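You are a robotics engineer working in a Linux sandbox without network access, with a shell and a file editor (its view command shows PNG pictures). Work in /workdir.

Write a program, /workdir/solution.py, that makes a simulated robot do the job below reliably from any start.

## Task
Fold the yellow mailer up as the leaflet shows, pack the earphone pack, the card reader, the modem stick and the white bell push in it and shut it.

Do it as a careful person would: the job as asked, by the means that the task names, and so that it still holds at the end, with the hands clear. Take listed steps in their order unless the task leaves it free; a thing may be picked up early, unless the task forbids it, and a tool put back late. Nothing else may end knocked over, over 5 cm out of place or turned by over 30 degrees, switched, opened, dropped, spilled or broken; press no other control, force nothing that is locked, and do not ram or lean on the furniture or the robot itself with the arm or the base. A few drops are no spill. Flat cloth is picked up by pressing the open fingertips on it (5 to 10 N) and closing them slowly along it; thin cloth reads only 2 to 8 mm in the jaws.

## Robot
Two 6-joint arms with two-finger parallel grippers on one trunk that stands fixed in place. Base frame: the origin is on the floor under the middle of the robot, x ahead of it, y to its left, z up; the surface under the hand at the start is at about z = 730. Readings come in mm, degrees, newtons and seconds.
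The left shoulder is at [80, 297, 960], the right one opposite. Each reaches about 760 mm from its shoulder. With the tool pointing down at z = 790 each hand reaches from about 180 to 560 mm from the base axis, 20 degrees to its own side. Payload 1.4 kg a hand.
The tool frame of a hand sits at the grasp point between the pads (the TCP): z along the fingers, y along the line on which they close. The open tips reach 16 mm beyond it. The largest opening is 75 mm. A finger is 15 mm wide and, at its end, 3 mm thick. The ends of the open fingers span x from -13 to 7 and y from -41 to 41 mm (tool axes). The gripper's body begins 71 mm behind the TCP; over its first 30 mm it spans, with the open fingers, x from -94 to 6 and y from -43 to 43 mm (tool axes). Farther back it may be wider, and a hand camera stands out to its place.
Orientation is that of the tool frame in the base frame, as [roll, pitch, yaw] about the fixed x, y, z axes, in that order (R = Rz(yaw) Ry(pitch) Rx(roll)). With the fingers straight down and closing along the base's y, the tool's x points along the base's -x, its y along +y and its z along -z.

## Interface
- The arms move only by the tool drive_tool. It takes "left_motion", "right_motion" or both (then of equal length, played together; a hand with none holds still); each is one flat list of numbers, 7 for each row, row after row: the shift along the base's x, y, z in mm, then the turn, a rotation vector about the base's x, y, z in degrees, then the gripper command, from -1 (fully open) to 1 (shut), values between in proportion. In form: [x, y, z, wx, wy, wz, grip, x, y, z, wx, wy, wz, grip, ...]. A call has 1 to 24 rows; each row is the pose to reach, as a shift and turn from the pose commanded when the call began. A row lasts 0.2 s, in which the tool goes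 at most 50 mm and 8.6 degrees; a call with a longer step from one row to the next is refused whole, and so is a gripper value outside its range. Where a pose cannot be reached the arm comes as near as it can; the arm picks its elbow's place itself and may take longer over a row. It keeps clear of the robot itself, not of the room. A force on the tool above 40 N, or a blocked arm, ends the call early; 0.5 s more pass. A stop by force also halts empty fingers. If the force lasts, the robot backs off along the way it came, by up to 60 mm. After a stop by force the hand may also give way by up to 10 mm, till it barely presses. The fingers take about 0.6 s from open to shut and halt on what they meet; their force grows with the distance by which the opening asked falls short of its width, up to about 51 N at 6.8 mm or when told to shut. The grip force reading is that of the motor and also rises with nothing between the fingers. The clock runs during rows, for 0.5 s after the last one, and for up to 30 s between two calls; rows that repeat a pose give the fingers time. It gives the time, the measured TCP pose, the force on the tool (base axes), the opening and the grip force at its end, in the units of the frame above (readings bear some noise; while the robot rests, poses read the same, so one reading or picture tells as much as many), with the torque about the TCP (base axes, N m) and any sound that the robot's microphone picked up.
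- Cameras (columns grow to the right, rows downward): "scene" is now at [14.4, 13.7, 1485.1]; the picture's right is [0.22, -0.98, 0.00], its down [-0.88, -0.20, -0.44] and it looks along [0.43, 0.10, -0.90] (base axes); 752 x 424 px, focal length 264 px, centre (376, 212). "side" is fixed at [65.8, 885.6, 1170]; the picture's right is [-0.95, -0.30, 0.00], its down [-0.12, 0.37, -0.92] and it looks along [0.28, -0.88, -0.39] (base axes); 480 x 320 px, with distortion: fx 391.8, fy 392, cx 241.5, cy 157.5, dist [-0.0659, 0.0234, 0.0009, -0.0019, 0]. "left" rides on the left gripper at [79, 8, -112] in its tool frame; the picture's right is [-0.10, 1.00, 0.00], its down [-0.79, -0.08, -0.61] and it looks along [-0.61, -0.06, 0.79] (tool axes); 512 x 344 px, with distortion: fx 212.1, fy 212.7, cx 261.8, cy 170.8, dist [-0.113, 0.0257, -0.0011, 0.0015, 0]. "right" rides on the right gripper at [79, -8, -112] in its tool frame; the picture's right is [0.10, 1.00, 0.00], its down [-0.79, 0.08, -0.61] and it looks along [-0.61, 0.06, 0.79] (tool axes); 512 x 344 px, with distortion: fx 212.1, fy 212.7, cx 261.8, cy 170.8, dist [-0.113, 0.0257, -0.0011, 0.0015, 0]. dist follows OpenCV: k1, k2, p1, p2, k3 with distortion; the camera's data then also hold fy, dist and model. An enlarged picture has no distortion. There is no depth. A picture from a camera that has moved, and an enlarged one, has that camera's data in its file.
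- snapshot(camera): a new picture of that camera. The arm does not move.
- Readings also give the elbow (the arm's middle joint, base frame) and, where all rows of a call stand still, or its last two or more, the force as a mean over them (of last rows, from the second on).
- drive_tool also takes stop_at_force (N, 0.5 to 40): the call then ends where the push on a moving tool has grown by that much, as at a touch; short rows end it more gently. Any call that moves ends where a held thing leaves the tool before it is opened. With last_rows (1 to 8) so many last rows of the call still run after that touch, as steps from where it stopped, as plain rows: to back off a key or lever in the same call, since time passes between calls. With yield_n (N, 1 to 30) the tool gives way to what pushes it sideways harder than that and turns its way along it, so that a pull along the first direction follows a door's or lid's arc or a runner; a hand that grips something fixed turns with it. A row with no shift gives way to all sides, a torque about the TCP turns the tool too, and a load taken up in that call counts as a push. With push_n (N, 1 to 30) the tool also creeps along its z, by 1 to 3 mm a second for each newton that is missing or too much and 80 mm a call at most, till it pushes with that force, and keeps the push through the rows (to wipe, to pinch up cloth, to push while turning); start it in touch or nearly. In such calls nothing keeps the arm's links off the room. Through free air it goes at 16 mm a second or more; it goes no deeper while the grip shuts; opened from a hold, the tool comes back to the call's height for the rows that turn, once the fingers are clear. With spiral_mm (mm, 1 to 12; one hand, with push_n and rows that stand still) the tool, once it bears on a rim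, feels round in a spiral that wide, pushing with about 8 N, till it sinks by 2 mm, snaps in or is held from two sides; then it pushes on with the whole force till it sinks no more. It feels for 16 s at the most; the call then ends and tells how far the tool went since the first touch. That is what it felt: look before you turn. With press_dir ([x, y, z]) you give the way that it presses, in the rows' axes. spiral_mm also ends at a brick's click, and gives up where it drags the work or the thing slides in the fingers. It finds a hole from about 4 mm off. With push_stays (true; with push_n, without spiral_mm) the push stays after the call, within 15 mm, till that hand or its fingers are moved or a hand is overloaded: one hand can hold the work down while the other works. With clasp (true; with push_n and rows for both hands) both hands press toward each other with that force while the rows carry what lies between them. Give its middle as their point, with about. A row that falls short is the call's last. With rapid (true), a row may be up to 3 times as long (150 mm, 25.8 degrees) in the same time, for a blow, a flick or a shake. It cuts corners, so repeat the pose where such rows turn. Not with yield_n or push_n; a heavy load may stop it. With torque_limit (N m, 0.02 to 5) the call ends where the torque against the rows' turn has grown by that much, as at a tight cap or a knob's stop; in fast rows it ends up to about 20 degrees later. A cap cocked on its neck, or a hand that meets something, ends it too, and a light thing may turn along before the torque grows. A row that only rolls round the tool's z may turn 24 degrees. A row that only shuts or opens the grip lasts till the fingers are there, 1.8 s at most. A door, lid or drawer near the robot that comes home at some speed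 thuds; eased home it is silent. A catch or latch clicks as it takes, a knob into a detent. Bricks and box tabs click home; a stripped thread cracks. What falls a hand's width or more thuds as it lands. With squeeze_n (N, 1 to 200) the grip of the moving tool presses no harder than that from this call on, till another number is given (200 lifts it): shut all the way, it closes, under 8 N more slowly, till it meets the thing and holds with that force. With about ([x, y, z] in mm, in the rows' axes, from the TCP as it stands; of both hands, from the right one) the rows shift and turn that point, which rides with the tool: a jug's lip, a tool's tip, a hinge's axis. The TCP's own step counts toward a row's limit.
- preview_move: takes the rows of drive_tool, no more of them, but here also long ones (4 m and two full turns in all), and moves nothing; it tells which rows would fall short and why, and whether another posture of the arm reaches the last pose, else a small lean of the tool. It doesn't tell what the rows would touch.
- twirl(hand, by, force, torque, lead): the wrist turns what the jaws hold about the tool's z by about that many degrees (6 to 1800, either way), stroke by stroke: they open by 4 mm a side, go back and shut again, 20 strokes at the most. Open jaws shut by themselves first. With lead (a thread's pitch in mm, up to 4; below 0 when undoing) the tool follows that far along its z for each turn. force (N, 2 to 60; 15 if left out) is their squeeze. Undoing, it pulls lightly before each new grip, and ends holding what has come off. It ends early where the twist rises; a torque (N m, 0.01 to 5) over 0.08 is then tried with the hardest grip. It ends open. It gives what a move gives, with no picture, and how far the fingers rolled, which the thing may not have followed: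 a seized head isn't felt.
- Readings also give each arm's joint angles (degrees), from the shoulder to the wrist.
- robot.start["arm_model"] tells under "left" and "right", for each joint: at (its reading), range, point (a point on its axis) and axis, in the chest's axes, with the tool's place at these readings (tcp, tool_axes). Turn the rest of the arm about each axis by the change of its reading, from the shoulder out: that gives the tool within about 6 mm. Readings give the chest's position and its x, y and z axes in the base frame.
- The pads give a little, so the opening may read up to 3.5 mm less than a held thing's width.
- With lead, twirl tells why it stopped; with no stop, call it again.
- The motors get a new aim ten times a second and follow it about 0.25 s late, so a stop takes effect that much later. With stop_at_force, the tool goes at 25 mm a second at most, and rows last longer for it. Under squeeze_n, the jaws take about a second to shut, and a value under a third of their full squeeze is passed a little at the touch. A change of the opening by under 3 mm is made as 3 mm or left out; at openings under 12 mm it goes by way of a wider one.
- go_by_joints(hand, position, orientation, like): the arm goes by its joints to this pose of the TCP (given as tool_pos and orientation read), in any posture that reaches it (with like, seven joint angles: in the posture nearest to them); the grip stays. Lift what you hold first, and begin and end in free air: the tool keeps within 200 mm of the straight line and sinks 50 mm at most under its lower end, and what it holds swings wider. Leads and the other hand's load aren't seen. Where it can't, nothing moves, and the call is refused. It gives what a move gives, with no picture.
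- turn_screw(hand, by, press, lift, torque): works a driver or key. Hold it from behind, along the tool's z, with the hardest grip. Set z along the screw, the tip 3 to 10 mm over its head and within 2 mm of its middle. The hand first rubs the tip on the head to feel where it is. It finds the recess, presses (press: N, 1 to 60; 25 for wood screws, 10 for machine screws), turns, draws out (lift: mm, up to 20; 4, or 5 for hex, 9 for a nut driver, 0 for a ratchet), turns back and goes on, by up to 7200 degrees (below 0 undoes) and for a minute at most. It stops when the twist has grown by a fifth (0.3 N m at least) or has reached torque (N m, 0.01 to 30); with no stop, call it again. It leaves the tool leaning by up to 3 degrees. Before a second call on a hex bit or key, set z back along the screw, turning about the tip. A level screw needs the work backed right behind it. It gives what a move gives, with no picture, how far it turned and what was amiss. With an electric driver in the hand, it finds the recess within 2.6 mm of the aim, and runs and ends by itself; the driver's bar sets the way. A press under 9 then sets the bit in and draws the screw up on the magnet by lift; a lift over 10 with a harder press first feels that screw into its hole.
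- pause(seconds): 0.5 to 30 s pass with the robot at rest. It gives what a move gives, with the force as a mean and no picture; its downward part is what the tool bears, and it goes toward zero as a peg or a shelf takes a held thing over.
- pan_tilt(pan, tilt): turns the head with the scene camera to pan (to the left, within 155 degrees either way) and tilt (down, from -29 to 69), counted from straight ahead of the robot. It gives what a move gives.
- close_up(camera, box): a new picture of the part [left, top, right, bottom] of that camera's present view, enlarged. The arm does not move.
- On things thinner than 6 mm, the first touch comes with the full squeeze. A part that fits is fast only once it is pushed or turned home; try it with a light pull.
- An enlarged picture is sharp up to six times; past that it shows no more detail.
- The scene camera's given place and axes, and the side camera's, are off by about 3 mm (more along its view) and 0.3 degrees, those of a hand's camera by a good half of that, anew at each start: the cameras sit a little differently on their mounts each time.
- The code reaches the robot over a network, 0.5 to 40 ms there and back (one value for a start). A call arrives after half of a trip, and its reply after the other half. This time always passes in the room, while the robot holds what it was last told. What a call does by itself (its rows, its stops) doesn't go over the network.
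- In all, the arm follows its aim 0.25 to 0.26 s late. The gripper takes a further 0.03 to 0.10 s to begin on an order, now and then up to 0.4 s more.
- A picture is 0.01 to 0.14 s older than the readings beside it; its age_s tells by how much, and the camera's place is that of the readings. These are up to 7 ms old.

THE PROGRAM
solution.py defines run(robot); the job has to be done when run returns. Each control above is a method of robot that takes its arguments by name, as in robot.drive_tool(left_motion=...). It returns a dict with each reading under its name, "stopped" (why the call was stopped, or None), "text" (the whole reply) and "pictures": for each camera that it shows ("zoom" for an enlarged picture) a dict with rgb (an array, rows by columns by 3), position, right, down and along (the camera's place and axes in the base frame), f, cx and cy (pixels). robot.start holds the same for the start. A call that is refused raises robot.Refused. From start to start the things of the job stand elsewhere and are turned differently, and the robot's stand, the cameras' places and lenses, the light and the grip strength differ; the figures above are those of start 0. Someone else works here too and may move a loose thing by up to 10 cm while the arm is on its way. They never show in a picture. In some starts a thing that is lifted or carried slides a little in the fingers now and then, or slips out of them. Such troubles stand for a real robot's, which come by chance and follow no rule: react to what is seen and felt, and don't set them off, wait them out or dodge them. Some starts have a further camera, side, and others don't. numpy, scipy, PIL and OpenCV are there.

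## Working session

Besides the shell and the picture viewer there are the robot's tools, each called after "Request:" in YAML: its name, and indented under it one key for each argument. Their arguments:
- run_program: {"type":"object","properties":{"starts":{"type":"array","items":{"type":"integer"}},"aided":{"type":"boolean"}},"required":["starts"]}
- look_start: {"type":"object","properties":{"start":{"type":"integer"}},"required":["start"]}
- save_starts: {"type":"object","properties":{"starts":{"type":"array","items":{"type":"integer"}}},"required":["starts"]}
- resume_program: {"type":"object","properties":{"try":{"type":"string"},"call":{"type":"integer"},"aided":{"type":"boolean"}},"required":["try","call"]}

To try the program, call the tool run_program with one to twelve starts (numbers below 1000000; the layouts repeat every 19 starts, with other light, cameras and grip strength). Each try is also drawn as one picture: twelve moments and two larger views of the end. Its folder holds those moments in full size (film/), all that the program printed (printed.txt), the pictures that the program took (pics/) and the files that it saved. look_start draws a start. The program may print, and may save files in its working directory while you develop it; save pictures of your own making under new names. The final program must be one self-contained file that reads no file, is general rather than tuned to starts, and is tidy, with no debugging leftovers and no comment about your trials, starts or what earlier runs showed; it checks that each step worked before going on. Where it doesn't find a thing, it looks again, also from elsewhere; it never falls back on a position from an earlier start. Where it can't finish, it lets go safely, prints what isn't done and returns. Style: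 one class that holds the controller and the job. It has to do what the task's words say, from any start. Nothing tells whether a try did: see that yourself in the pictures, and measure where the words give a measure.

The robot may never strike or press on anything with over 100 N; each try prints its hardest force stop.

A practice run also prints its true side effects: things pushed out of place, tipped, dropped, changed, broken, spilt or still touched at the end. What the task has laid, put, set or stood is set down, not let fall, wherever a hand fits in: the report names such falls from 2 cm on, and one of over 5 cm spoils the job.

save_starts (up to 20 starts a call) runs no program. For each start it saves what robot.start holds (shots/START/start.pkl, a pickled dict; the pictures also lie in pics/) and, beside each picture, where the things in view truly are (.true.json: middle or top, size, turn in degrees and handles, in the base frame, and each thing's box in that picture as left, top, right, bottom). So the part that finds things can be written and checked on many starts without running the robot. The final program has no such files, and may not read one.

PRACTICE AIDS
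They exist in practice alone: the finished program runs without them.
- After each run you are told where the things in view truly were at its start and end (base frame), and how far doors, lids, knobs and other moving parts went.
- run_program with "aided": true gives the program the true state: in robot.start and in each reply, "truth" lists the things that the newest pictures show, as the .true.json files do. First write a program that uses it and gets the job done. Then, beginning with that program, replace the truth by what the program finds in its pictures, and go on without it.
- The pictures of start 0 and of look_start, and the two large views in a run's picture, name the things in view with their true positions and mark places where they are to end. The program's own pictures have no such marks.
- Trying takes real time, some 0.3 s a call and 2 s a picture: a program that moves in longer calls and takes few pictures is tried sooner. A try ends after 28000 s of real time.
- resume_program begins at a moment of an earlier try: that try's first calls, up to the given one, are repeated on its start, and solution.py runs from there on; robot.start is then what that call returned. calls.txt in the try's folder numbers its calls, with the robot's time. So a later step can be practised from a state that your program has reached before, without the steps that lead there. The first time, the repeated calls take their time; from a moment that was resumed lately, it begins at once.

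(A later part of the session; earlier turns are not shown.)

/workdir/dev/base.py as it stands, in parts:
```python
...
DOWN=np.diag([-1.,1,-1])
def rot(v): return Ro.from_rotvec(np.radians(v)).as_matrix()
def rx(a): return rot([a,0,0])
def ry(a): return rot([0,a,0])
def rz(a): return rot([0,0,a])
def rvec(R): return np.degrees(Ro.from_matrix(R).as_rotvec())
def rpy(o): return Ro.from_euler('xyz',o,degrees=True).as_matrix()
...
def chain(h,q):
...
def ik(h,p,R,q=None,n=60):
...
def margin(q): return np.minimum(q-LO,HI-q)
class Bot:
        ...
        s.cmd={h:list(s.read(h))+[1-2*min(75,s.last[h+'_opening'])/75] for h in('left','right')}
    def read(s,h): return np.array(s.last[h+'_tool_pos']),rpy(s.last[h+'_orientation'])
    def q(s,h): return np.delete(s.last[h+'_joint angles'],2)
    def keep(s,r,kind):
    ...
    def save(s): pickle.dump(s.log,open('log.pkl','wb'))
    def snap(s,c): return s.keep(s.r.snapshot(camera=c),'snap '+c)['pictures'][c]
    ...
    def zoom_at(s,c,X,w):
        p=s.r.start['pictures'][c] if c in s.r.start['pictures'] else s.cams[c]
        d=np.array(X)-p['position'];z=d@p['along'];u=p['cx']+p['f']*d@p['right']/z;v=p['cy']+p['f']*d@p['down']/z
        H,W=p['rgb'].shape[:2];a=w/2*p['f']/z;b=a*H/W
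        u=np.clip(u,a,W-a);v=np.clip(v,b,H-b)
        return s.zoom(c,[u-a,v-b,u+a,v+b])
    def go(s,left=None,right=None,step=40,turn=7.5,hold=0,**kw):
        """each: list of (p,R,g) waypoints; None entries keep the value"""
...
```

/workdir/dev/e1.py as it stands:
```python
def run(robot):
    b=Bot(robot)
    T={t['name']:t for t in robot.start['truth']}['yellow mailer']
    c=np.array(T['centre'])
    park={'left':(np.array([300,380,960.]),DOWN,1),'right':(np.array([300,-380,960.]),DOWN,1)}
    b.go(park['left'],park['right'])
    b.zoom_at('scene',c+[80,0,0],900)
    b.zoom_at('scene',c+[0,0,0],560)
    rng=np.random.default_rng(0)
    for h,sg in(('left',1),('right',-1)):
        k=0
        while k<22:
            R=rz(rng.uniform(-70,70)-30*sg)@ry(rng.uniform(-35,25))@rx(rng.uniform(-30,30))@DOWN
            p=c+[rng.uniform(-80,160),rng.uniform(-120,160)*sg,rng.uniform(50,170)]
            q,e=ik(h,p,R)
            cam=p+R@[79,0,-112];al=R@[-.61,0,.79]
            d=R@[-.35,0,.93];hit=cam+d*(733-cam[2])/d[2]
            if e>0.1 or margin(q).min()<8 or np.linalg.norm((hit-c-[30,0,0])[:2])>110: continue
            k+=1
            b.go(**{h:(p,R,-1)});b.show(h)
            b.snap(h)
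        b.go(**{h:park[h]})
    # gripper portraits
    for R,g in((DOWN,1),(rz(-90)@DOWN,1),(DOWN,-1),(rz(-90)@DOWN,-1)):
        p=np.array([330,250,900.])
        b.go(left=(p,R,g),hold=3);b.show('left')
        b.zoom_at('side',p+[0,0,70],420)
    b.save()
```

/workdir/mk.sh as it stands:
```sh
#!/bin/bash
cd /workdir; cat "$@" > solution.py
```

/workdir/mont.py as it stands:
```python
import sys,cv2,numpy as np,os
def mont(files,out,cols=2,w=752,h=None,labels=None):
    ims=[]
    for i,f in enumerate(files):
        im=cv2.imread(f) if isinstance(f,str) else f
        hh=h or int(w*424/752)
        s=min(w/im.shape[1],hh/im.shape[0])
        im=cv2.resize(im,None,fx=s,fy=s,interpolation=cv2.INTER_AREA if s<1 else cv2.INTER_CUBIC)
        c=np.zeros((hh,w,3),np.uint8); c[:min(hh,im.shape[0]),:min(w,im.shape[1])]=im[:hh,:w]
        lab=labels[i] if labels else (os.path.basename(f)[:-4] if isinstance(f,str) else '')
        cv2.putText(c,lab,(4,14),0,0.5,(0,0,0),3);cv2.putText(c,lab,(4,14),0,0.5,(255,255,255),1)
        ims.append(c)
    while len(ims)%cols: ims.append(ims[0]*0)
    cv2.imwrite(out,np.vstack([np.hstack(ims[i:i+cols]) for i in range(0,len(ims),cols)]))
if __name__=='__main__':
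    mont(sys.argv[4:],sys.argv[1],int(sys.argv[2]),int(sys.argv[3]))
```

View /workdir/v/a.png

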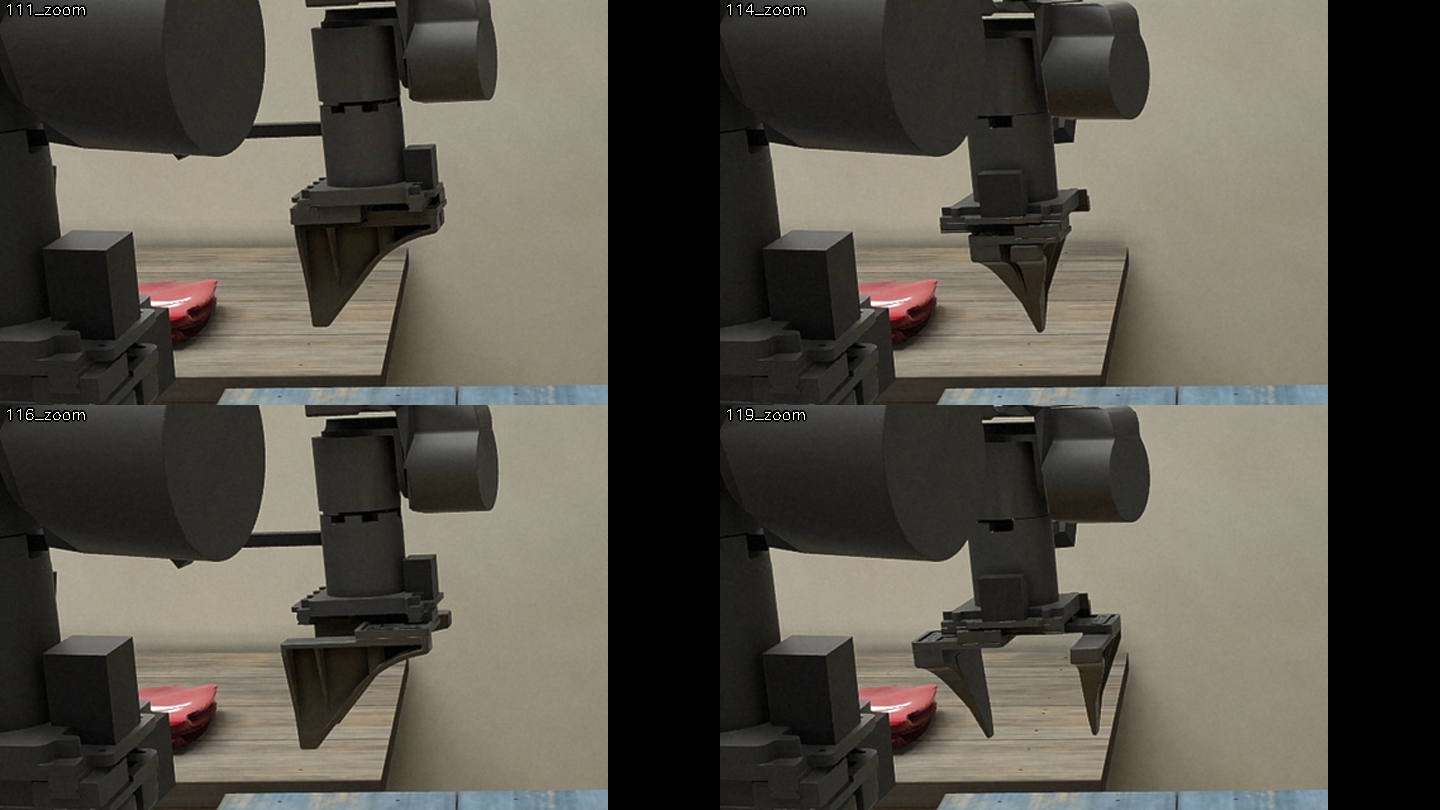

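```bash
cd /workdir; cat > dev/vis.py <<'E'
TABLE=730.0
def mirror(P): return [(x,-y) for x,y in P][::-1]
def sym(P): return P+mirror(P)
# name: (parent, point on crease, crease axis, outline); flat frame: x toward the lid, y to the left
PANELS={
 'base':(None,(0,0),(1,0),sym([(-61.5,98.2),(61.5,98.2)])),
 'front':('base',(-61.5,0),(0,1),[(-124.3,-95.3),(-124.3,-11),(-118.6,-9.2),(-115,-5.6),(-113.3,0),(-115,5.6),(-118.6,9.2),(-124.3,11),(-124.3,95.3),(-61.5,95.3),(-61.5,-95.3)]),
 'back':('base',(61.5,0),(0,-1),sym([(61.5,95.3),(124.5,95.3)])),
 'lid':('back',(124.5,0),(0,-1),sym([(124.5,87.7),(243.5,87.7)])),
 'flap':('lid',(243.5,0),(0,-1),sym([(243.5,82.3),(279,82.3),(287.5,80.5),(294.5,76),(299,69),(300.8,60.5)])),
}
for side,sg in(('L',1),('R',-1)):
    for name,par,y,P in(
        ('fear','front',95.3,[(-122.3,95.3),(-120.3,127),(-106.5,152.3),(-69,152.3),(-64.3,148),(-64.3,95.3)]),
        ('bear','back',95.3,[(64.5,95.3),(64.5,148),(69,152.3),(106.5,152.3),(120.5,127),(122.3,95.3)]),
        ('wing','lid',87.7,[(127,87.7),(128.7,96),(132.8,105),(140,114),(152,125),(165,133.5),(178,140.7),(218.8,140.7),(237.4,87.7)]),
        ('outer','base',98.2,[(-61.5,98.2),(-63.2,104),(-63.2,161.5),(63.2,161.5),(63.2,104),(61.5,98.2)]),
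        ('top','outer'+side,161.5,[(-58.8,161.5),(-58.6,168.3),(58.6,168.3),(58.8,161.5)]),
        ('inner','top'+side,168.3,[(-58.6,168.3),(-55.7,229),(55.7,229),(58.6,168.3)])):
        PANELS[name+side]=(par,(0,y*sg),(sg,0),P if sg>0 else mirror(P))
SLOTS=[[(a,b),(a,b+5),(a+25.5,b+5),(a+25.5,b)] for a in(19.5,-45) for b in(89.2,-94.2)]
def frames(pose,ang):
    """rigid map from flat mid-plane coordinates to the base frame for every panel"""
    F={}
    for n,(par,c,ax,_) in PANELS.items():
        if par is None: F[n]=(rz(pose[2]),np.array([pose[0],pose[1],TABLE+1.5]));continue
        R,t=F[par];Ri=cv2.Rodrigues(np.array([*ax,0.])*np.radians(ang.get(n,0)))[0];c=np.array([*c,0.])
        F[n]=(R@Ri,t+R@(c-Ri@c))
    return F
def project(p,X):
    d=X-p['position'];z=d@p['along'];z=np.where(z>5,z,np.nan);x=d@p['right']/z;y=d@p['down']/z
    if 'dist' in p:
        k1,k2,p1,p2,k3=p['dist'];r=x*x+y*y;g=1+k1*r+k2*r*r+k3*r**3
        x,y=x*g+2*p1*x*y+p2*(r+2*x*x),y*g+p1*(r+2*y*y)+2*p2*x*y
    return np.stack([p['cx']+p['f']*x,p['cy']+p.get('fy',p['f'])*y],-1)-0.5
def inside(P,xy):
    P=np.asarray(P,float);a=P;b=np.roll(P,-1,0);x=xy[...,0,None];y=xy[...,1,None]
    with np.errstate(all='ignore'):
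        return (((a[:,1]>y)!=(b[:,1]>y))&(x<a[:,0]+(y-a[:,1])*(b[:,0]-a[:,0])/(b[:,1]-a[:,1]))).sum(-1)%2==1
def rim(P,step):
    P=np.array(P,float);Q=np.roll(P,-1,0);sg=np.sign(np.sum(P[:,0]*Q[:,1]-P[:,1]*Q[:,0]));out=[]
    for a,b in zip(P,Q):
        L=np.linalg.norm(b-a);n=int(round(L/step));t=(b-a)/L
        out+=[np.r_[a+(b-a)*(i+.5)/n,sg*t[1],-sg*t[0]] for i in range(n)]
    return np.array(out)
def flat_rim(step=5):
    E=np.vstack([rim(v[3],step) for v in PANELS.values()])
    for d in(1.5,5.5):
        E=E[~np.any([inside(v[3],E[:,:2]+d*E[:,2:]) for v in PANELS.values()],0)]
    return E[~((np.abs(E[:,1])>228)&(np.abs(np.abs(E[:,0])-32)<14))]
def sample(im,uv):
    uv=np.nan_to_num(uv,nan=-9).astype(np.float32);sh=uv.shape[:-1];uv=uv.reshape(sh[0],-1,2)
    return cv2.remap(im,uv[...,0],uv[...,1],cv2.INTER_LINEAR,borderMode=cv2.BORDER_CONSTANT,borderValue=np.nan).reshape(sh+im.shape[2:])
def prep(p):
    if 'yel' not in p:
        im=cv2.GaussianBlur(p['rgb'].astype(np.float32),(0,0),0.7);r,g,b=im[...,0],im[...,1],im[...,2]
        p['yel']=(r+g)/2-b;p['chroma']=p['yel']/(im.sum(2)/3+12);p['val']=im.max(2)
    return p
def find_edges(p,uv,n,L):
    s=np.arange(-L-3,L+3.01,.5);U=uv[:,None]+s[None,:,None]*n[:,None]
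    y=sample(p['yel'],U);c=sample(p['chroma'],U);v=sample(p['val'],U)
    g=(y[:,5:-7]-y[:,7:-5]);ok=(c[:,:-12]>.55)&(c[:,12:]<.3)&(v[:,12:]>.35*v[:,:-12])
    g0=np.nan_to_num(g);sc=np.where(ok,g0,0)*np.exp(-.5*(s[6:-6]/(L+1))**2);k=sc.argmax(1);i=np.arange(len(k))
    good=(sc[i,k]>8)&(k>0)&(k<g.shape[1]-1);k=np.clip(k,1,g.shape[1]-2)
    a,b,c=g0[i,k-1],g0[i,k],g0[i,k+1]
    return s[6:-6][k]+.5*np.clip(.5*(a-c)/np.minimum(a-2*b+c,-1e-6),-1,1),good
def edge_solve(p,fun,x,sig,reach=(20,12,8,5,3,2,2)):
    """fun(x) -> pixels of the edge points, of points along the edge, of points outside"""
    prep(p);x=np.array(x,float);x0=x.copy();sig=np.array(sig,float)
    for L in reach:
        uv,ut,uo=fun(x);t=ut-uv;n=np.stack([t[:,1],-t[:,0]],1);n/=np.linalg.norm(n,axis=1)[:,None];n*=np.sign(((uo-uv)*n).sum(1))[:,None]
        d,ok=find_edges(p,uv,n,L)
        J=np.stack([((fun(x+.05*e)[0]-uv)*n).sum(1)/.05 for e in np.eye(len(x))],1)[ok];d=d[ok];dx=np.zeros(len(x))
        for _ in range(6):
            w=1/(1+((d-J@dx)/(.2*L+.2))**2)/(.25*L+.5)**2
            H=J.T@(J*w[:,None])+np.diag(sig**-2.);dx=np.linalg.solve(H,J.T@(w*d)+(x0-x)/sig**2)
        x+=dx
    r=d-J@dx
    return x,H,int((np.abs(r)<1).sum()),float(np.sqrt(np.mean(np.minimum(r**2,4)))) if len(r) else 9
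FLAT=flat_rim()
def flat_pts(pose):
    R=rz(pose[2]);P=np.c_[FLAT[:,:2],np.full(len(FLAT),TABLE+3)]@R.T+[pose[0],pose[1],0];O=np.c_[FLAT[:,2:],np.zeros(len(FLAT))]@R.T
    return P,P+np.cross([0,0,1],O),P+O
def moved(p,x,about):
    R=rot(x[3:]);q=dict(p);q['position']=about+x[:3]+R@(p['position']-about)
    for k in('right','down','along'):q[k]=R@p[k]
    return q
E
cat > util.py <<'E'
import glob,os,sys
exec(open('/workdir/dev/base.py').read());exec(open('/workdir/dev/vis.py').read())
from mont import mont
def load(f):
    f=f[:-4] if f.endswith('.png') else f
    p=json.load(open(f+'.json')); p={k:(np.array(v) if isinstance(v,list) else v) for k,v in p.items()}; p['rgb']=cv2.imread(f+'.png')[:,:,::-1].copy(); return p
def runlog(d):
    L=pickle.load(open(d+'/log.pkl','rb'));fs=[f for f in sorted(glob.glob(d+'/pics/*.png')) if not os.path.basename(f).startswith('000')]
    for e,f in zip([e for e in L if e['kind'][:4] in('snap','zoom')],fs):e['file']=f
    return L
E
cat > cal1.py <<'E'
from util import *
L=runlog(sys.argv[1]);T={t['name']:t for t in L[1]['truth']}['yellow mailer'];pose=np.array([*T['centre'][:2],T['yaw']+90.])
p=load(L[1]['file'])
x,H,n,r=edge_solve(p,lambda x:[project(p,X) for X in flat_pts(x)],pose,[20,20,5]);print(pose,x,n,r);pose[2]=x[2]
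D=[];ims=[]
for e in L:
    if e['kind'][:4]!='snap':continue
    h=e['kind'][5:];p=prep(load(e['file']));tcp=np.array(e['last'][h+'_tool_pos']);X=flat_pts(pose)
    best=None
    for w in [(0,0,0)]+[4*s*a for a in np.eye(3) for s in(1,-1)]:
        res=edge_solve(p,lambda x:[project(moved(p,x,tcp),A) for A in X],np.r_[0,0,0,w],[8,8,8,4,4,4])
        if best is None or res[2]>best[2]:best=res
    x,H,n,r=best;R=rpy(e['last'][h+'_orientation'])
    q=ik(h,tcp,R,np.delete(e['last'][h+'_joint angles'],2))[0];q2=ik(h,tcp+x[:3],rot(x[3:])@R,q)[0]
    print(h[0],x,n,round(r,2),'dq',q2-q,'q',q.round(),'sd',np.sqrt(np.diag(np.linalg.inv(H)))[:3].max().round(1))
    D.append((h,q,tcp,R,x,H,n,r,e['cmd'][h]))
pickle.dump(D,open(sys.argv[1]+'/cal.pkl','wb'))
E
time python3 cal1.py runs/003_start6
```

```text
[389. -10.  -1.] [393.  -14.   -1.6] 329 0.2722339343133085
l [-3.8  1.1  4.3 -0.1 -2.8 -0.9] 262 0.22 dq [ 0.6 -2.9  2.2 -1.6  0.8 -0.8] q [ 25.   3. 126.  26.  68.  15.] sd 0.5
l [-4.1  0.8  3.6 -0.2 -2.5 -1. ] 162 0.19 dq [ 0.4 -3.   4.8 -3.8  0.6 -1. ] q [27. 50. 71. 39. 74. 23.] sd 0.6
l [-4.   1.4  2.1 -0.3 -2.2 -0.9] 136 0.18 dq [ 0.4 -4.1  7.9 -5.7  0.8 -0.9] q [ 38.  66.  47.  42.  80. -13.] sd 0.7
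l [-4.9 -3.6  0.6 -0.9 -1.4 -1.2] 137 0.21 dq [ 0.8 -6.2 12.4 -8.   0.5 -0.5] q [ 51.  75.  25.  70. 117.  -1.] sd 0.5
l [-7.2 -3.2  4.6 -0.2 -2.1 -1.3] 206 0.22 dq [ 1.4 -2.1  2.5 -2.2  1.  -0.5] q [ 38.  19. 118.  13.  97.  55.] sd 0.6
l [-3.9 -2.2  3.4 -0.2 -2.5 -1.3] 209 0.19 dq [ 0.8 -2.6  3.2 -2.9  0.7 -0.6] q [22. 32. 92. 47. 81. 36.] sd 0.5
l [-5.4 -0.6  6.  -0.1 -2.2 -1. ] 165 0.21 dq [ 0.6 -2.5  3.4 -2.9  0.6 -0.8] q [ 25.  36. 102.  12.  88.  42.] sd 0.6
l [-3.  -2.2  4.3 -0.3 -2.4 -1.2] 196 0.19 dq [ 0.9 -2.2  2.4 -2.4  0.9 -0.4] q [ 31.  30. 111.  29.  86.  68.] sd 0.5
l [-4.6  0.5  5.9 -0.3 -2.4 -1.1] 157 0.16 dq [ 0.5 -2.2  3.5 -3.3  0.6 -1.2] q [ 37.  36. 105.   2.  81. -44.] sd 1.4
l [-5.8 -4.2  1.2 -0.8 -1.6 -1.1] 183 0.21 dq [ 1.1 -2.9  4.8 -3.7  0.5 -0.1] q [ 42.  49.  57.  68. 109.  37.] sd 1.4
l [-3.1 -0.3  1.4 -0.7 -2.  -1. ] 165 0.24 dq [ 0.8 -2.   3.3 -3.1  1.  -0.4] q [50. 44. 89. 37. 93.  1.] sd 0.4
l [-6.7 -1.2  3.6 -0.5 -1.9 -1.2] 228 0.21 dq [ 1.3 -2.   2.6 -2.3  1.  -0.4] q [ 49.  21. 118.  13.  97.  24.] sd 0.5
l [-5.6 -1.1  3.4 -0.3 -2.4 -1.2] 158 0.18 dq [ 0.8 -3.   4.9 -4.   0.8 -0.9] q [33. 50. 70. 36. 81. 30.] sd 0.9
l [-8.  -7.6 -0.7 -1.  -1.2 -1.1] 263 0.23 dq [ 1.5 -1.2  2.3 -2.4  0.5  0.4] q [ 59.  46.  59.  75. 113.  92.] sd 0.5
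l [-8.8 -5.1 -1.5 -0.8 -1.2 -1.1] 223 0.26 dq [ 1.6 -1.2  2.5 -2.1  0.6  0.7] q [ 58.  46.  79.  57. 126.  46.] sd 0.4
l [-1.4 -1.5  1.7 -0.4 -2.8 -1.2] 203 0.2 dq [ 0.6 -2.9  4.1 -3.8  0.6 -0.6] q [20. 49. 66. 72. 77. 39.] sd 0.5
l [-6.4 -3.4  1.6 -0.6 -1.5 -1. ] 216 0.18 dq [ 1.4 -1.7  2.5 -2.2  0.8  0.2] q [ 50.  31.  99.  39. 113.  25.] sd 0.4
l [-3.8 -1.3  0.6 -1.  -1.5 -0.9] 129 0.25 dq [ 0.7 -3.2  6.2 -4.8  0.7 -0.3] q [ 55.  64.  48.  65. 112. -37.] sd 0.9
l [-3.1 -2.6  1.  -0.6 -2.2 -1.4] 212 0.2 dq [ 1.  -2.7  4.3 -3.7  1.  -0.5] q [ 39.  47.  66.  67.  92. -11.] sd 0.5
l [-3.6 -2.8  2.  -0.9 -1.8 -1.1] 177 0.19 dq [ 0.7 -5.7 10.8 -7.2  0.5 -0.6] q [ 42.  70.  29.  71. 101.  20.] sd 0.6
l [-2.   1.3  2.5 -0.2 -2.7 -1. ] 194 0.23 dq [ 0.2 -2.6  4.5 -3.8  0.6 -1.2] q [ 25.  48.  76.  38.  61. -51.] sd 0.4
l [-4.1 -3.   3.2 -0.5 -1.9 -1. ] 162 0.16 dq [ 0.8 -2.4  3.6 -3.2  0.5 -0.4] q [ 30.  45.  82.  43. 102.  51.] sd 0.4
r [ 3.2 -4.2 -1.9 -1.1  1.5  0.3] 198 0.27 dq [-0.7  1.6 -2.3  2.6 -0.  -1.1] q [ 25.  18. 124.  14.  89.  21.] sd 0.5
r [ 2.3 -3.5 -2.1 -1.6  1.2 -0.1] 219 0.21 dq [-0.3  2.  -2.9  2.8  0.6 -0.3] q [ 32.  38.  80.  50.  85. -56.] sd 0.4
r [ 2.8 -4.8 -1.9 -1.   1.7  0.4] 141 0.22 dq [-0.5  2.7 -5.   4.3  0.1 -1. ] q [23. 56. 63. 49. 81. 51.] sd 0.6
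r [ 2.5 -3.2 -2.2 -0.7  1.6  0.4] 180 0.21 dq [-0.4  2.5 -4.   3.4  0.1 -0.9] q [19. 48. 70. 58. 78. 59.] sd 0.4
r [ 3.2 -5.7 -2.1 -1.1  1.9 -0. ] 174 0.23 dq [-0.9  1.9 -2.9  3.1 -0.1 -0.9] q [ 28.  34. 102.  34.  92.  51.] sd 0.4
r [ -0.6 -11.6 -13.   -2.6   2.8   0.2] 152 0.21 dq [ -0.9   7.2 -11.4   8.2   0.4  -1.1] q [38. 66. 30. 79. 77. 59.] sd 0.5
r [ 0.8  1.  -0.7 -1.1  1.3  0.3] 230 0.21 dq [ 0.4  1.6 -2.3  2.2  0.6  0. ] q [ 18.  24. 101.  46.  65. -47.] sd 0.4
r [ 9.4 -4.3 -3.2 -2.5  0.6 -0.2] 162 0.27 dq [-1.1  3.1 -4.2  3.1  0.7 -0.9] q [ 65.  57.  63.  71. 118. -16.] sd 0.7
r [ 3.2 -3.  -5.4 -2.4  0.7  0.1] 192 0.24 dq [-0.3  1.6 -1.9  2.5  0.7 -1.1] q [ 44.  10. 149. -20.  85. -39.] sd 0.7
r [ 4.2  0.2  0.5 -0.7  0.9  0.4] 176 0.21 dq [-0.   2.5 -4.4  3.1  0.4 -0.4] q [ 20.  51.  65.  72.  70. -20.] sd 0.4
r [ 1.7 -2.3 -1.7 -1.5  1.2 -0.1] 245 0.23 dq [-0.1  1.6 -2.3  2.6  0.8 -0.2] q [ 24.  26. 107.  33.  68. -52.] sd 0.3
r [ -2.9  -9.1 -11.1  -2.2   2.9   0.4] 150 0.25 dq [ -0.5   9.2 -16.4  10.9   0.2  -1. ] q [31. 73. 31. 59. 77.  5.] sd 0.4
r [ 6.5 -8.2 -5.3 -1.6  1.3  0.2] 92 0.22 dq [-1.1  2.5 -3.6  3.4  0.3 -1.3] q [38. 49. 72. 49. 81. 68.] sd 0.9
r [ 2.3 -2.4 -4.2 -2.2  1.2  0.3] 228 0.2 dq [-0.1  1.9 -2.5  2.9  0.7 -0.8] q [ 37.  20. 114.  17.  83. -25.] sd 0.4
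r [ 7.4 -7.3 -5.  -1.9  0.9  0.1] 201 0.2 dq [-1.4  1.7 -2.3  2.9  0.1 -1.8] q [ 40.  21. 124.   6.  79.  56.] sd 0.4
r [ 3.9 -4.5 -2.9 -2.1  1.6  0. ] 148 0.2 dq [-0.5  2.3 -3.8  3.9  0.4 -0.7] q [ 40.  44.  86.  28. 104.  -7.] sd 0.6
r [ 2.5 -4.  -3.1 -2.   0.9  0.2] 158 0.19 dq [-0.2  2.2 -3.4  3.3  0.8 -0.6] q [ 39.  47.  69.  48.  81. -46.] sd 0.9
r [ 6.3 -5.8 -4.8 -2.6  0.9  0.2] 225 0.23 dq [-1.1  2.  -2.1  2.3  0.1 -1.6] q [ 53.  12. 126.  11. 104.   8.] sd 0.5
r [ 4.7 -2.4 -0.1 -1.   1.2  0.4] 77 0.24 dq [-0.4  2.6 -4.8  3.7  0.4 -0.7] q [28. 57. 67. 61. 85. 28.] sd 0.8
r [ 4.5 -7.3 -5.4 -1.8  1.6  0.3] 204 0.22 dq [-1.2  1.7 -2.   2.3 -0.4 -1.7] q [ 38.  20. 121.   9. 105.  57.] sd 0.6
r [ 2.5 -1.6 -2.3 -1.6  1.   0.2] 215 0.26 dq [-0.   1.6 -2.2  2.6  0.8 -0.6] q [ 29.  16. 126.  14.  66. -18.] sd 0.4
r [ 4.6 -3.6 -2.2 -1.8  1.   0.3] 217 0.21 dq [-0.6  2.1 -2.4  2.4  0.5 -1. ] q [ 43.  18. 105.  43.  85.  -7.] sd 0.6
real	0m7.508s
user	0m6.568s
sys	0m0.189s
```

```bash
cd /workdir; cat > cal2.py <<'E'
from util import *
np.set_printoptions(precision=2)
D=pickle.load(open(sys.argv[1]+'/cal.pkl','rb'))
MASS=[0.2,1.4,1.0,0.45,0.4,0.7]
def gtorque(pts,axs,p,R):
    com=[pts[0],(pts[1]+pts[2])/2,(pts[2]+pts[3])/2,pts[4],pts[5],p+R@[-44,0,-90]]
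    return np.array([sum(np.cross(com[k]-pts[j],[0,0,-9.81e-3*MASS[k]])@axs[j] for k in range(j,6)) for j in range(6)])
def design(h,q,qprev,terms):
    p,R,pts,axs=chain(h,q);k=np.pi/180
    J=np.vstack([np.cross(axs,p-pts).T*k,axs.T]);tau=gtorque(pts,axs,p,R);C=[];S=[]
    def add(M,s):C.append(M);S.extend([s]*M.shape[1])
    add(J,3)
    add(np.vstack([np.eye(3),np.zeros((3,3))]),1.0)
    if 't' in terms:add(np.vstack([R,np.zeros((3,3))]),2)
    if 'T' in terms:add(np.vstack([R,np.zeros((3,3))]),15)
    if 'r' in terms:add(np.vstack([np.zeros((3,3)),R]),2)
    if 'b' in terms:add(np.vstack([np.cross(np.eye(3),p-pts[0]).T*k,np.eye(3)]),.5)
    if 'g' in terms:add((J*tau)[:,1:5],.5)
    if 's' in terms:add(J*np.sign(q-qprev),.3)
    if 'G' in terms:add((J*np.tanh(tau/.1))[:,3:5],.3)
    if 'q' in terms:add(J*(q-[35,40,80,40,90,0])*k,1)
    if 'e' in terms:add(J*np.sin(q*k),1);add(J*np.cos(q*k),1)
    if 'E' in terms:add(J*np.sin(2*q*k),.5);add(J*np.cos(2*q*k),.5)
    if 'l' in terms:add(np.vstack([np.array([(pts[i+1]-pts[i])/100 for i in(1,2)]).T,np.zeros((3,2))]),.5)
    return np.hstack(C),np.array(S)
for terms in sys.argv[2:]:
  for h in('left','right'):
    d=[x for x in D if x[0]==h];A=[];Y=[];W=[];qp=np.array([0,20,80,70,90,0.])
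    for _,q,tcp,R,x,H,n,r,c in d:
        a,S=design(h,q,qp,terms);qp=q;A.append(a);Y.append(x);W.append(np.linalg.inv(np.linalg.inv(H)*.3+np.diag([.3,.3,.3,.05,.05,.05])**2))
    def fit(I):return np.linalg.solve(sum(A[i].T@W[i]@A[i] for i in I)+np.diag(S**-2.),sum(A[i].T@W[i]@Y[i] for i in I))
    th=fit(range(len(d)));loo=np.array([Y[i]-A[i]@fit([j for j in range(len(d)) if j!=i]) for i in range(len(d))])
    print(terms,h,'loo rms',np.sqrt((loo**2).mean(0)),'max',np.abs(loo).max(0)[:3]);
    if terms==sys.argv[-1]:print('   ',th)
E
python3 cal2.py runs/003_start6 - t T Tr Trg Trb Trs Trq Tre TrE Trl TrG Trgs Trgq Trgqsl Tgs
```

```text
- left loo rms [1.39 2.04 1.53 0.21 0.16 0.18] max [2.57 3.81 3.34]
- right loo rms [2.6  2.8  2.78 0.38 0.56 0.22] max [5.46 6.21 8.93]
t left loo rms [1.06 1.2  1.07 0.18 0.17 0.18] max [2.74 3.02 1.95]
t right loo rms [2.73 2.67 2.84 0.38 0.56 0.22] max [6.72 5.5  8.75]
T left loo rms [1.06 1.21 1.07 0.18 0.17 0.18] max [2.74 3.06 1.96]
T right loo rms [2.74 2.67 2.84 0.38 0.56 0.22] max [6.73 5.5  8.75]
Tr left loo rms [1.05 1.22 1.01 0.2  0.18 0.18] max [2.68 3.13 1.82]
Tr right loo rms [2.75 2.64 2.88 0.38 0.55 0.21] max [6.74 5.27 8.83]
Trg left loo rms [1.06 1.15 1.04 0.22 0.16 0.19] max [2.81 2.69 2.03]
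Trg right loo rms [2.1  2.15 2.67 0.38 0.47 0.21] max [5.42 5.   7.57]
Trb left loo rms [0.89 1.02 0.4  0.16 0.15 0.14] max [2.33 2.13 1.03]
Trb right loo rms [2.7  2.25 2.65 0.4  0.55 0.17] max [6.43 4.91 7.49]
Trs left loo rms [0.91 1.16 0.97 0.19 0.16 0.17] max [2.61 4.08 2.11]
Trs right loo rms [2.87 2.16 2.99 0.41 0.61 0.21] max [7.03 4.32 8.59]
Trq left loo rms [1.01 1.11 1.05 0.22 0.15 0.21] max [2.91 2.71 1.81]
Trq right loo rms [2.56 1.97 2.35 0.38 0.51 0.26] max [7.6  4.77 6.08]
Tre left loo rms [1.05 1.16 1.17 0.23 0.17 0.22] max [3.32 2.89 3.  ]
Tre right loo rms [2.37 2.06 1.77 0.32 0.38 0.25] max [6.88 5.28 4.8 ]
TrE left loo rms [1.07 1.14 1.18 0.23 0.17 0.21] max [3.36 2.83 3.16]
TrE right loo rms [2.14 1.88 2.02 0.34 0.43 0.26] max [6.47 3.82 3.92]
Trl left loo rms [1.06 1.14 1.05 0.19 0.18 0.18] max [3.09 2.97 1.76]
Trl right loo rms [2.6  2.05 2.47 0.39 0.54 0.21] max [6.83 3.52 6.64]
TrG left loo rms [1.12 1.18 1.01 0.2  0.24 0.18] max [2.51 2.9  1.87]
TrG right loo rms [2.35 2.88 2.91 0.45 0.53 0.22] max [6.11 5.85 8.81]
Trgs left loo rms [0.84 1.1  0.96 0.19 0.14 0.17] max [2.57 3.87 2.15]
Trgs right loo rms [2.36 1.83 2.81 0.41 0.53 0.19] max [6.01 4.14 7.53]
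Trgq left loo rms [1.02 1.12 1.13 0.22 0.16 0.21] max [2.86 2.79 2.32]
Trgq right loo rms [1.65 1.66 2.49 0.28 0.31 0.24] max [5.72 3.85 5.93]
Trgqsl left loo rms [0.91 1.04 1.06 0.18 0.15 0.19] max [2.96 3.71 2.17]
Trgqsl right loo rms [1.92 1.37 2.67 0.32 0.35 0.22] max [6.36 2.96 6.32]
Tgs left loo rms [0.88 1.14 1.09 0.17 0.15 0.17] max [2.79 4.05 2.41]
    [ 0.16 -0.92  0.98 -2.67  0.49 -1.22 -7.15  1.19  0.2   2.73 -0.73 -4.07  0.07 -0.05  0.23  0.   -0.09 -0.12 -0.08 -0.07 -0.07 -0.05]
Tgs right loo rms [2.38 1.83 2.82 0.43 0.51 0.21] max [6.03 4.52 7.62]
    [-0.45 -2.85 -0.99  3.31  0.29 -0.85  5.71  2.08 -8.38 -1.48  0.24  2.6   0.23 -0.09  1.42  0.21 -0.12  0.04  0.15  0.11 -0.04 -0.03]
```

```bash
cd /workdir; cat >> cal2.py <<'E'
    if terms==sys.argv[-1] and h=='right':
        qp=np.zeros(6)
        for i,x in enumerate(d):
            p,R,pts,axs=chain(h,x[1]);J=np.vstack([np.cross(axs,p-pts).T*np.pi/180,axs.T])
            print(i,(Y[i]-A[i]@th),'q',x[1].round(),'dir',''.join('+' if v>0 else '-' for v in x[1]-qp),np.linalg.solve(J,Y[i]-A[i]@th).round(1));qp=x[1]
E
python3 cal2.py runs/003_start6 Tb TbeE Tbg Tbgs Tbge Tbgl Tb| cut -c1-170
```

```text
Tb left loo rms [0.89 1.01 0.4  0.15 0.14 0.14] max [2.36 2.12 1.03]
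    [ 0.33  0.29  0.65 -2.79 -0.14 -0.82 -5.88  2.42  1.49  2.71 -0.08 -4.94  0.53 -0.61 -0.01]
Tb right loo rms [2.67 2.25 2.55 0.38 0.56 0.19] max [5.9  5.24 7.46]
    [-0.25  2.99 -1.76  2.38 -0.38 -0.41  4.33 -0.17 -2.37 -2.17 -0.53 -2.55  0.08 -1.68 -0.01]
0 [-0.84 -0.38  0.01  0.17 -0.12 -0.  ] q [ 25.  18. 124.  14.  89.  21.] dir ++++++ [-0.  -0.3  0.4 -0.4 -0.1 -0. ]
1 [ 0.31 -1.17  0.91  0.02 -0.29 -0.31] q [ 32.  38.  80.  50.  85. -56.] dir ++-+-- [-0.1 -0.4  0.4 -0.3  0.2  0.2]
2 [ 1.21  1.83  2.46  0.02 -0.05  0.21] q [23. 56. 63. 49. 81. 51.] dir -+---+ [ 0.1  0.3 -1.2  0.8 -0.  -0.1]
3 [ 0.51  2.41  0.58  0.07 -0.18  0.26] q [19. 48. 70. 58. 78. 59.] dir --++-+ [ 0.3  0.2 -0.4  0.1 -0.   0. ]
4 [-0.09 -0.25  0.45  0.28  0.22 -0.23] q [ 28.  34. 102.  34.  92.  51.] dir +-+-+- [-0.2 -0.  -0.   0.1 -0.3  0.1]
5 [-2.78 -3.6  -6.29 -0.84  1.48  0.05] q [38. 66. 30. 79. 77. 59.] dir ++-+-+ [-0.2  1.2 -0.9  1.4 -0.3 -0.2]
6 [-2.69  2.65 -0.72 -0.37 -0.4   0.1 ] q [ 18.  24. 101.  46.  65. -47.] dir --+--- [ 0.7 -0.6  1.  -0.9  0.6  0.6]
7 [ 4.59 -0.15  1.64  0.71  0.23 -0.27] q [ 65.  57.  63.  71. 118. -16.] dir ++-+++ [-0.7 -0.3 -0.3 -0.3 -0.4 -0.6]
8 [-1.54 -0.38 -0.5  -0.02 -0.19 -0.17] q [ 44.  10. 149. -20.  85. -39.] dir --+--- [ 0.3 -0.1  0.5 -0.5  0.4  0.3]
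9 [ 0.88  3.15  1.15  0.07 -0.83  0.33] q [ 20.  51.  65.  72.  70. -20.] dir -+-+-+ [ 0.4 -0.4  0.2 -0.7  0.2  0.1]
10 [-1.53 -0.13 -0.17 -0.39 -0.35 -0.26] q [ 24.  26. 107.  33.  68. -52.] dir +-+--- [ 0.3 -0.5  0.7 -0.6  0.6  0.5]
11 [-4.05 -1.72 -5.17 -0.73  1.4   0.13] q [31. 73. 31. 59. 77.  5.] dir ++-+++ [ 0.   1.7 -2.4  2.3 -0.1 -0.1]
12 [ 2.82 -0.65  1.07  0.23 -0.03 -0.04] q [38. 49. 72. 49. 81. 68.] dir +-+-++ [-0.3  0.2 -0.6  0.3 -0.2 -0.3]
13 [-1.72  0.44 -0.53 -0.19 -0.06 -0.01] q [ 37.  20. 114.  17.  83. -25.] dir --+-+- [ 0.3 -0.1  0.3 -0.1  0.3  0.2]
14 [ 1.63 -1.68  1.58  0.17 -0.19 -0.15] q [ 40.  21. 124.   6.  79.  56.] dir +++--+ [-0.4 -0.3  0.1 -0.  -0.1 -0.2]
15 [ 0.41  0.23  1.95  0.02  0.26 -0.25] q [ 40.  44.  86.  28. 104.  -7.] dir -+-++- [-0.1  0.1 -0.7  0.9 -0.1  0.2]
16 [ 0.02  0.19  2.03  0.01 -0.3  -0.07] q [ 39.  47.  69.  48.  81. -46.] dir -+-+-- [ 0.1 -0.3  0.2 -0.1  0.2  0.1]
17 [ 1.28 -2.34 -0.66  0.19  0.31 -0.11] q [ 53.  12. 126.  11. 104.   8.] dir +-+-++ [-0.6 -0.1  0.3 -0.2 -0.6 -0.2]
18 [ 1.53  3.33  1.97  0.2  -0.53  0.24] q [28. 57. 67. 61. 85. 28.] dir -+-+-+ [ 0.3 -0.  -0.5  0.   0.1  0.1]
19 [ 0.6  -2.13 -0.37  0.28  0.31  0.07] q [ 38.  20. 121.   9. 105.  57.] dir +-+-++ [-0.5 -0.1  0.2 -0.1 -0.7 -0.3]
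20 [-2.45  1.52 -0.04 -0.2  -0.4  -0.02] q [ 29.  16. 126.  14.  66. -18.] dir --++-- [ 0.6 -0.5  0.7 -0.6  0.6  0.5]
21 [ 0.09 -0.88 -0.21  0.32 -0.13  0.08] q [ 43.  18. 105.  43.  85.  -7.] dir ++-+++ [-0.2 -0.3  0.5 -0.5 -0.2 -0.2]
TbeE left loo rms [0.72 0.95 0.55 0.12 0.12 0.17] max [1.45 1.92 1.71]
TbeE right loo rms [1.6  1.35 1.06 0.24 0.25 0.16] max [5.33 3.63 4.06]
Tbg left loo rms [0.79 0.94 0.48 0.14 0.11 0.13] max [1.88 2.12 1.61]
Tbg right loo rms [2.18 1.77 2.45 0.27 0.48 0.19] max [4.79 4.86 6.58]
Tbgs left loo rms [0.6  0.82 0.48 0.13 0.1  0.11] max [1.18 2.3  1.64]
Tbgs right loo rms [2.42 1.33 2.59 0.31 0.5  0.15] max [5.17 4.06 6.45]
Tbge left loo rms [0.7  0.94 0.51 0.13 0.11 0.15] max [1.38 2.11 1.53]
Tbge right loo rms [1.69 1.65 1.42 0.2  0.34 0.18] max [3.82 4.49 3.18]
Tbgl left loo rms [0.79 0.91 0.52 0.14 0.11 0.13] max [1.74 2.04 1.7 ]
Tbgl right loo rms [2.24 1.74 2.4  0.27 0.49 0.19] max [4.7  4.59 6.65]
Tb left loo rms [0.89 1.01 0.4  0.15 0.14 0.14] max [2.36 2.12 1.03]
    [ 0.33  0.29  0.65 -2.79 -0.14 -0.82 -5.88  2.42  1.49  2.71 -0.08 -4.94  0.53 -0.61 -0.01]
Tb right loo rms [2.67 2.25 2.55 0.38 0.56 0.19] max [5.9  5.24 7.46]
    [-0.25  2.99 -1.76  2.38 -0.38 -0.41  4.33 -0.17 -2.37 -2.17 -0.53 -2.55  0.08 -1.68 -0.01]
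0 [-0.84 -0.38  0.01  0.17 -0.12 -0.  ] q [ 25.  18. 124.  14.  89.  21.] dir ++++++ [-0.  -0.3  0.4 -0.4 -0.1 -0. ]
1 [ 0.31 -1.17  0.91  0.02 -0.29 -0.31] q [ 32.  38.  80.  50.  85. -56.] dir ++-+-- [-0.1 -0.4  0.4 -0.3  0.2  0.2]
2 [ 1.21  1.83  2.46  0.02 -0.05  0.21] q [23. 56. 63. 49. 81. 51.] dir -+---+ [ 0.1  0.3 -1.2  0.8 -0.  -0.1]
3 [ 0.51  2.41  0.58  0.07 -0.18  0.26] q [19. 48. 70. 58. 78. 59.] dir --++-+ [ 0.3  0.2 -0.4  0.1 -0.   0. ]
4 [-0.09 -0.25  0.45  0.28  0.22 -0.23] q [ 28.  34. 102.  34.  92.  51.] dir +-+-+- [-0.2 -0.  -0.   0.1 -0.3  0.1]
5 [-2.78 -3.6  -6.29 -0.84  1.48  0.05] q [38. 66. 30. 79. 77. 59.] dir ++-+-+ [-0.2  1.2 -0.9  1.4 -0.3 -0.2]
6 [-2.69  2.65 -0.72 -0.37 -0.4   0.1 ] q [ 18.  24. 101.  46.  65. -47.] dir --+--- [ 0.7 -0.6  1.  -0.9  0.6  0.6]
7 [ 4.59 -0.15  1.64  0.71  0.23 -0.27] q [ 65.  57.  63.  71. 118. -16.] dir ++-+++ [-0.7 -0.3 -0.3 -0.3 -0.4 -0.6]
8 [-1.54 -0.38 -0.5  -0.02 -0.19 -0.17] q [ 44.  10. 149. -20.  85. -39.] dir --+--- [ 0.3 -0.1  0.5 -0.5  0.4  0.3]
9 [ 0.88  3.15  1.15  0.07 -0.83  0.33] q [ 20.  51.  65.  72.  70. -20.] dir -+-+-+ [ 0.4 -0.4  0.2 -0.7  0.2  0.1]
10 [-1.53 -0.13 -0.17 -0.39 -0.35 -0.26] q [ 24.  26. 107.  33.  68. -52.] dir +-+--- [ 0.3 -0.5  0.7 -0.6  0.6  0.5]
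11 [-4.05 -1.72 -5.17 -0.73  1.4   0.13] q [31. 73. 31. 59. 77.  5.] dir ++-+++ [ 0.   1.7 -2.4  2.3 -0.1 -0.1]
12 [ 2.82 -0.65  1.07  0.23 -0.03 -0.04] q [38. 49. 72. 49. 81. 68.] dir +-+-++ [-0.3  0.2 -0.6  0.3 -0.2 -0.3]
13 [-1.72  0.44 -0.53 -0.19 -0.06 -0.01] q [ 37.  20. 114.  17.  83. -25.] dir --+-+- [ 0.3 -0.1  0.3 -0.1  0.3  0.2]
14 [ 1.63 -1.68  1.58  0.17 -0.19 -0.15] q [ 40.  21. 124.   6.  79.  56.] dir +++--+ [-0.4 -0.3  0.1 -0.  -0.1 -0.2]
15 [ 0.41  0.23  1.95  0.02  0.26 -0.25] q [ 40.  44.  86.  28. 104.  -7.] dir -+-++- [-0.1  0.1 -0.7  0.9 -0.1  0.2]
16 [ 0.02  0.19  2.03  0.01 -0.3  -0.07] q [ 39.  47.  69.  48.  81. -46.] dir -+-+-- [ 0.1 -0.3  0.2 -0.1  0.2  0.1]
17 [ 1.28 -2.34 -0.66  0.19  0.31 -0.11] q [ 53.  12. 126.  11. 104.   8.] dir +-+-++ [-0.6 -0.1  0.3 -0.2 -0.6 -0.2]
18 [ 1.53  3.33  1.97  0.2  -0.53  0.24] q [28. 57. 67. 61. 85. 28.] dir -+-+-+ [ 0.3 -0.  -0.5  0.   0.1  0.1]
19 [ 0.6  -2.13 -0.37  0.28  0.31  0.07] q [ 38.  20. 121.   9. 105.  57.] dir +-+-++ [-0.5 -0.1  0.2 -0.1 -0.7 -0.3]
20 [-2.45  1.52 -0.04 -0.2  -0.4  -0.02] q [ 29.  16. 126.  14.  66. -18.] dir --++-- [ 0.6 -0.5  0.7 -0.6  0.6  0.5]
21 [ 0.09 -0.88 -0.21  0.32 -0.13  0.08] q [ 43.  18. 105.  43.  85.  -7.] dir ++-+++ [-0.2 -0.3  0.5 -0.5 -0.2 -0.2]
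```

```bash
cd /workdir; cat > dev/xp.py <<'E'
TH={'left':np.array([0.33,0.29,0.65,-2.79,-0.14,-0.82,-5.88,2.42,1.49,2.71,-0.08,-4.94,0.53,-0.61,-0.01]),
    'right':np.array([-0.25,2.99,-1.76,2.38,-0.38,-0.41,4.33,-0.17,-2.37,-2.17,-0.53,-2.55,0.08,-1.68,-0.01])}
def corr(h,q):
    p,R,pts,axs=chain(h,q);k=np.pi/180;th=TH[h]
    J=np.vstack([np.cross(axs,p-pts).T*k,axs.T]);x=J@th[:6]
    x[:3]+=th[6:9]+R@th[9:12]+np.cross(th[12:],p-pts[0])*k;x[3:]+=th[12:]
    return x
class X(Bot):
    pose=np.array([389,-10,-1.6]);qq={'left':None,'right':None}
    def P(s,h,pt,Rb,o=0,f=0,tip=None):
        tip=np.array([-1,f*o/2,16.]) if tip is None else np.array(tip)
        B=rz(s.pose[2]);R=B@Rb;p=B@np.array(pt,float)+[*s.pose[:2],TABLE]-R@tip
        q,e=ik(h,p,R,s.q(h))
        if e>1 or margin(q).min()<0:print('  !! reach',h,pt,q,e)
        x=corr(h,q)
        return (p-x[:3],rot(-x[3:])@R,1-2*o/75)
    def tip(s,h,f=0,cmd=False):
        p,R=s.cmd[h][:2] if cmd else s.read(h);x=corr(h,s.q(h));R=rot(x[3:])@R
        return rz(-s.pose[2])@(p+x[:3]+R@[-1,f*s.last[h+'_opening']/2,16]-[*s.pose[:2],TABLE])
    def W(s,pt): return rz(s.pose[2])@np.array(pt,float)+[*s.pose[:2],TABLE]
    def tru(s):
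        T=s.log[-1]['truth'] or [];o=''
        for t in T:
            if t['name']=='yellow mailer':o+=f"M{[int(c) for c in t['centre']]},{t['yaw']+90:.0f},t{t['tilt']} "
        for t in T:
            if 'now' in t and abs(t['now'])>0.5:o+=''.join(w[0] for w in t['name'].split()[2:])+t['name'][-2]+f"={t['now']:.0f} "
        return o
    def st(s,h,tag='',f=0):
        print(s.n,tag,h[0],'cmd',s.tip(h,f,True),'tip',s.tip(h,f),'rot',rvec(s.read(h)[1]@s.cmd[h][1].T),'F',rz(-s.pose[2])@s.last[h+'_contact_force'],s.tru(),s.last.get('sound',''))
    def over(s,w=600): return s.zoom_at('scene',s.W([40,0,30]),w)
    def side(s,pt,w=300): return s.zoom_at('side',s.W(pt),w)
E
cat > dev/e2.py <<'E'
def run(robot):
    b=X(robot);L,R='left','right'
    RL=rx(-20)@rz(-60)@DOWN
    RR=ry(-20)@rz(90)@DOWN
    b.go(b.P(L,[10,60,60],RL),b.P(R,[-135,-50,60],RR,50,1))
    b.over()
    for z in(10,3,0,-3,-6,-10,-15):
        b.go(left=b.P(L,[10,60,z],RL));b.st(L)
    for z in(10,3,0,-3):
        b.go(right=b.P(R,[-135,-50,z],RR,50,1));b.st(R,f=1)
    b.snap(R)
    for x in(-128,-124,-120,-116,-112):
        b.go(right=b.P(R,[x,-50,-2],RR,50,1));b.st(R,f=1)
    b.snap(R);b.side([-120,-50,20],200)
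    for z in(2,6,10,15,20):
        b.go(right=b.P(R,[-112+z*.2,-50,z],RR,50,1));b.st(R,f=1)
    b.snap(R);b.side([-120,-50,20],200)
    for a in(30,45,60):
        r=50
        b.go(right=b.P(R,[-61.5-r*np.cos(np.radians(a)),-50,r*np.sin(np.radians(a))],RR,50,1));b.st(R,f=1)
    b.snap(R);b.side([-120,-50,20],200)
    b.go(right=b.P(R,[-140,-50,50],RR,50,1));b.st(R,f=1)
    b.over()
    b.save()
E
./mk.sh dev/base.py dev/vis.py dev/xp.py dev/e2.py
```

```text
(no output)
```

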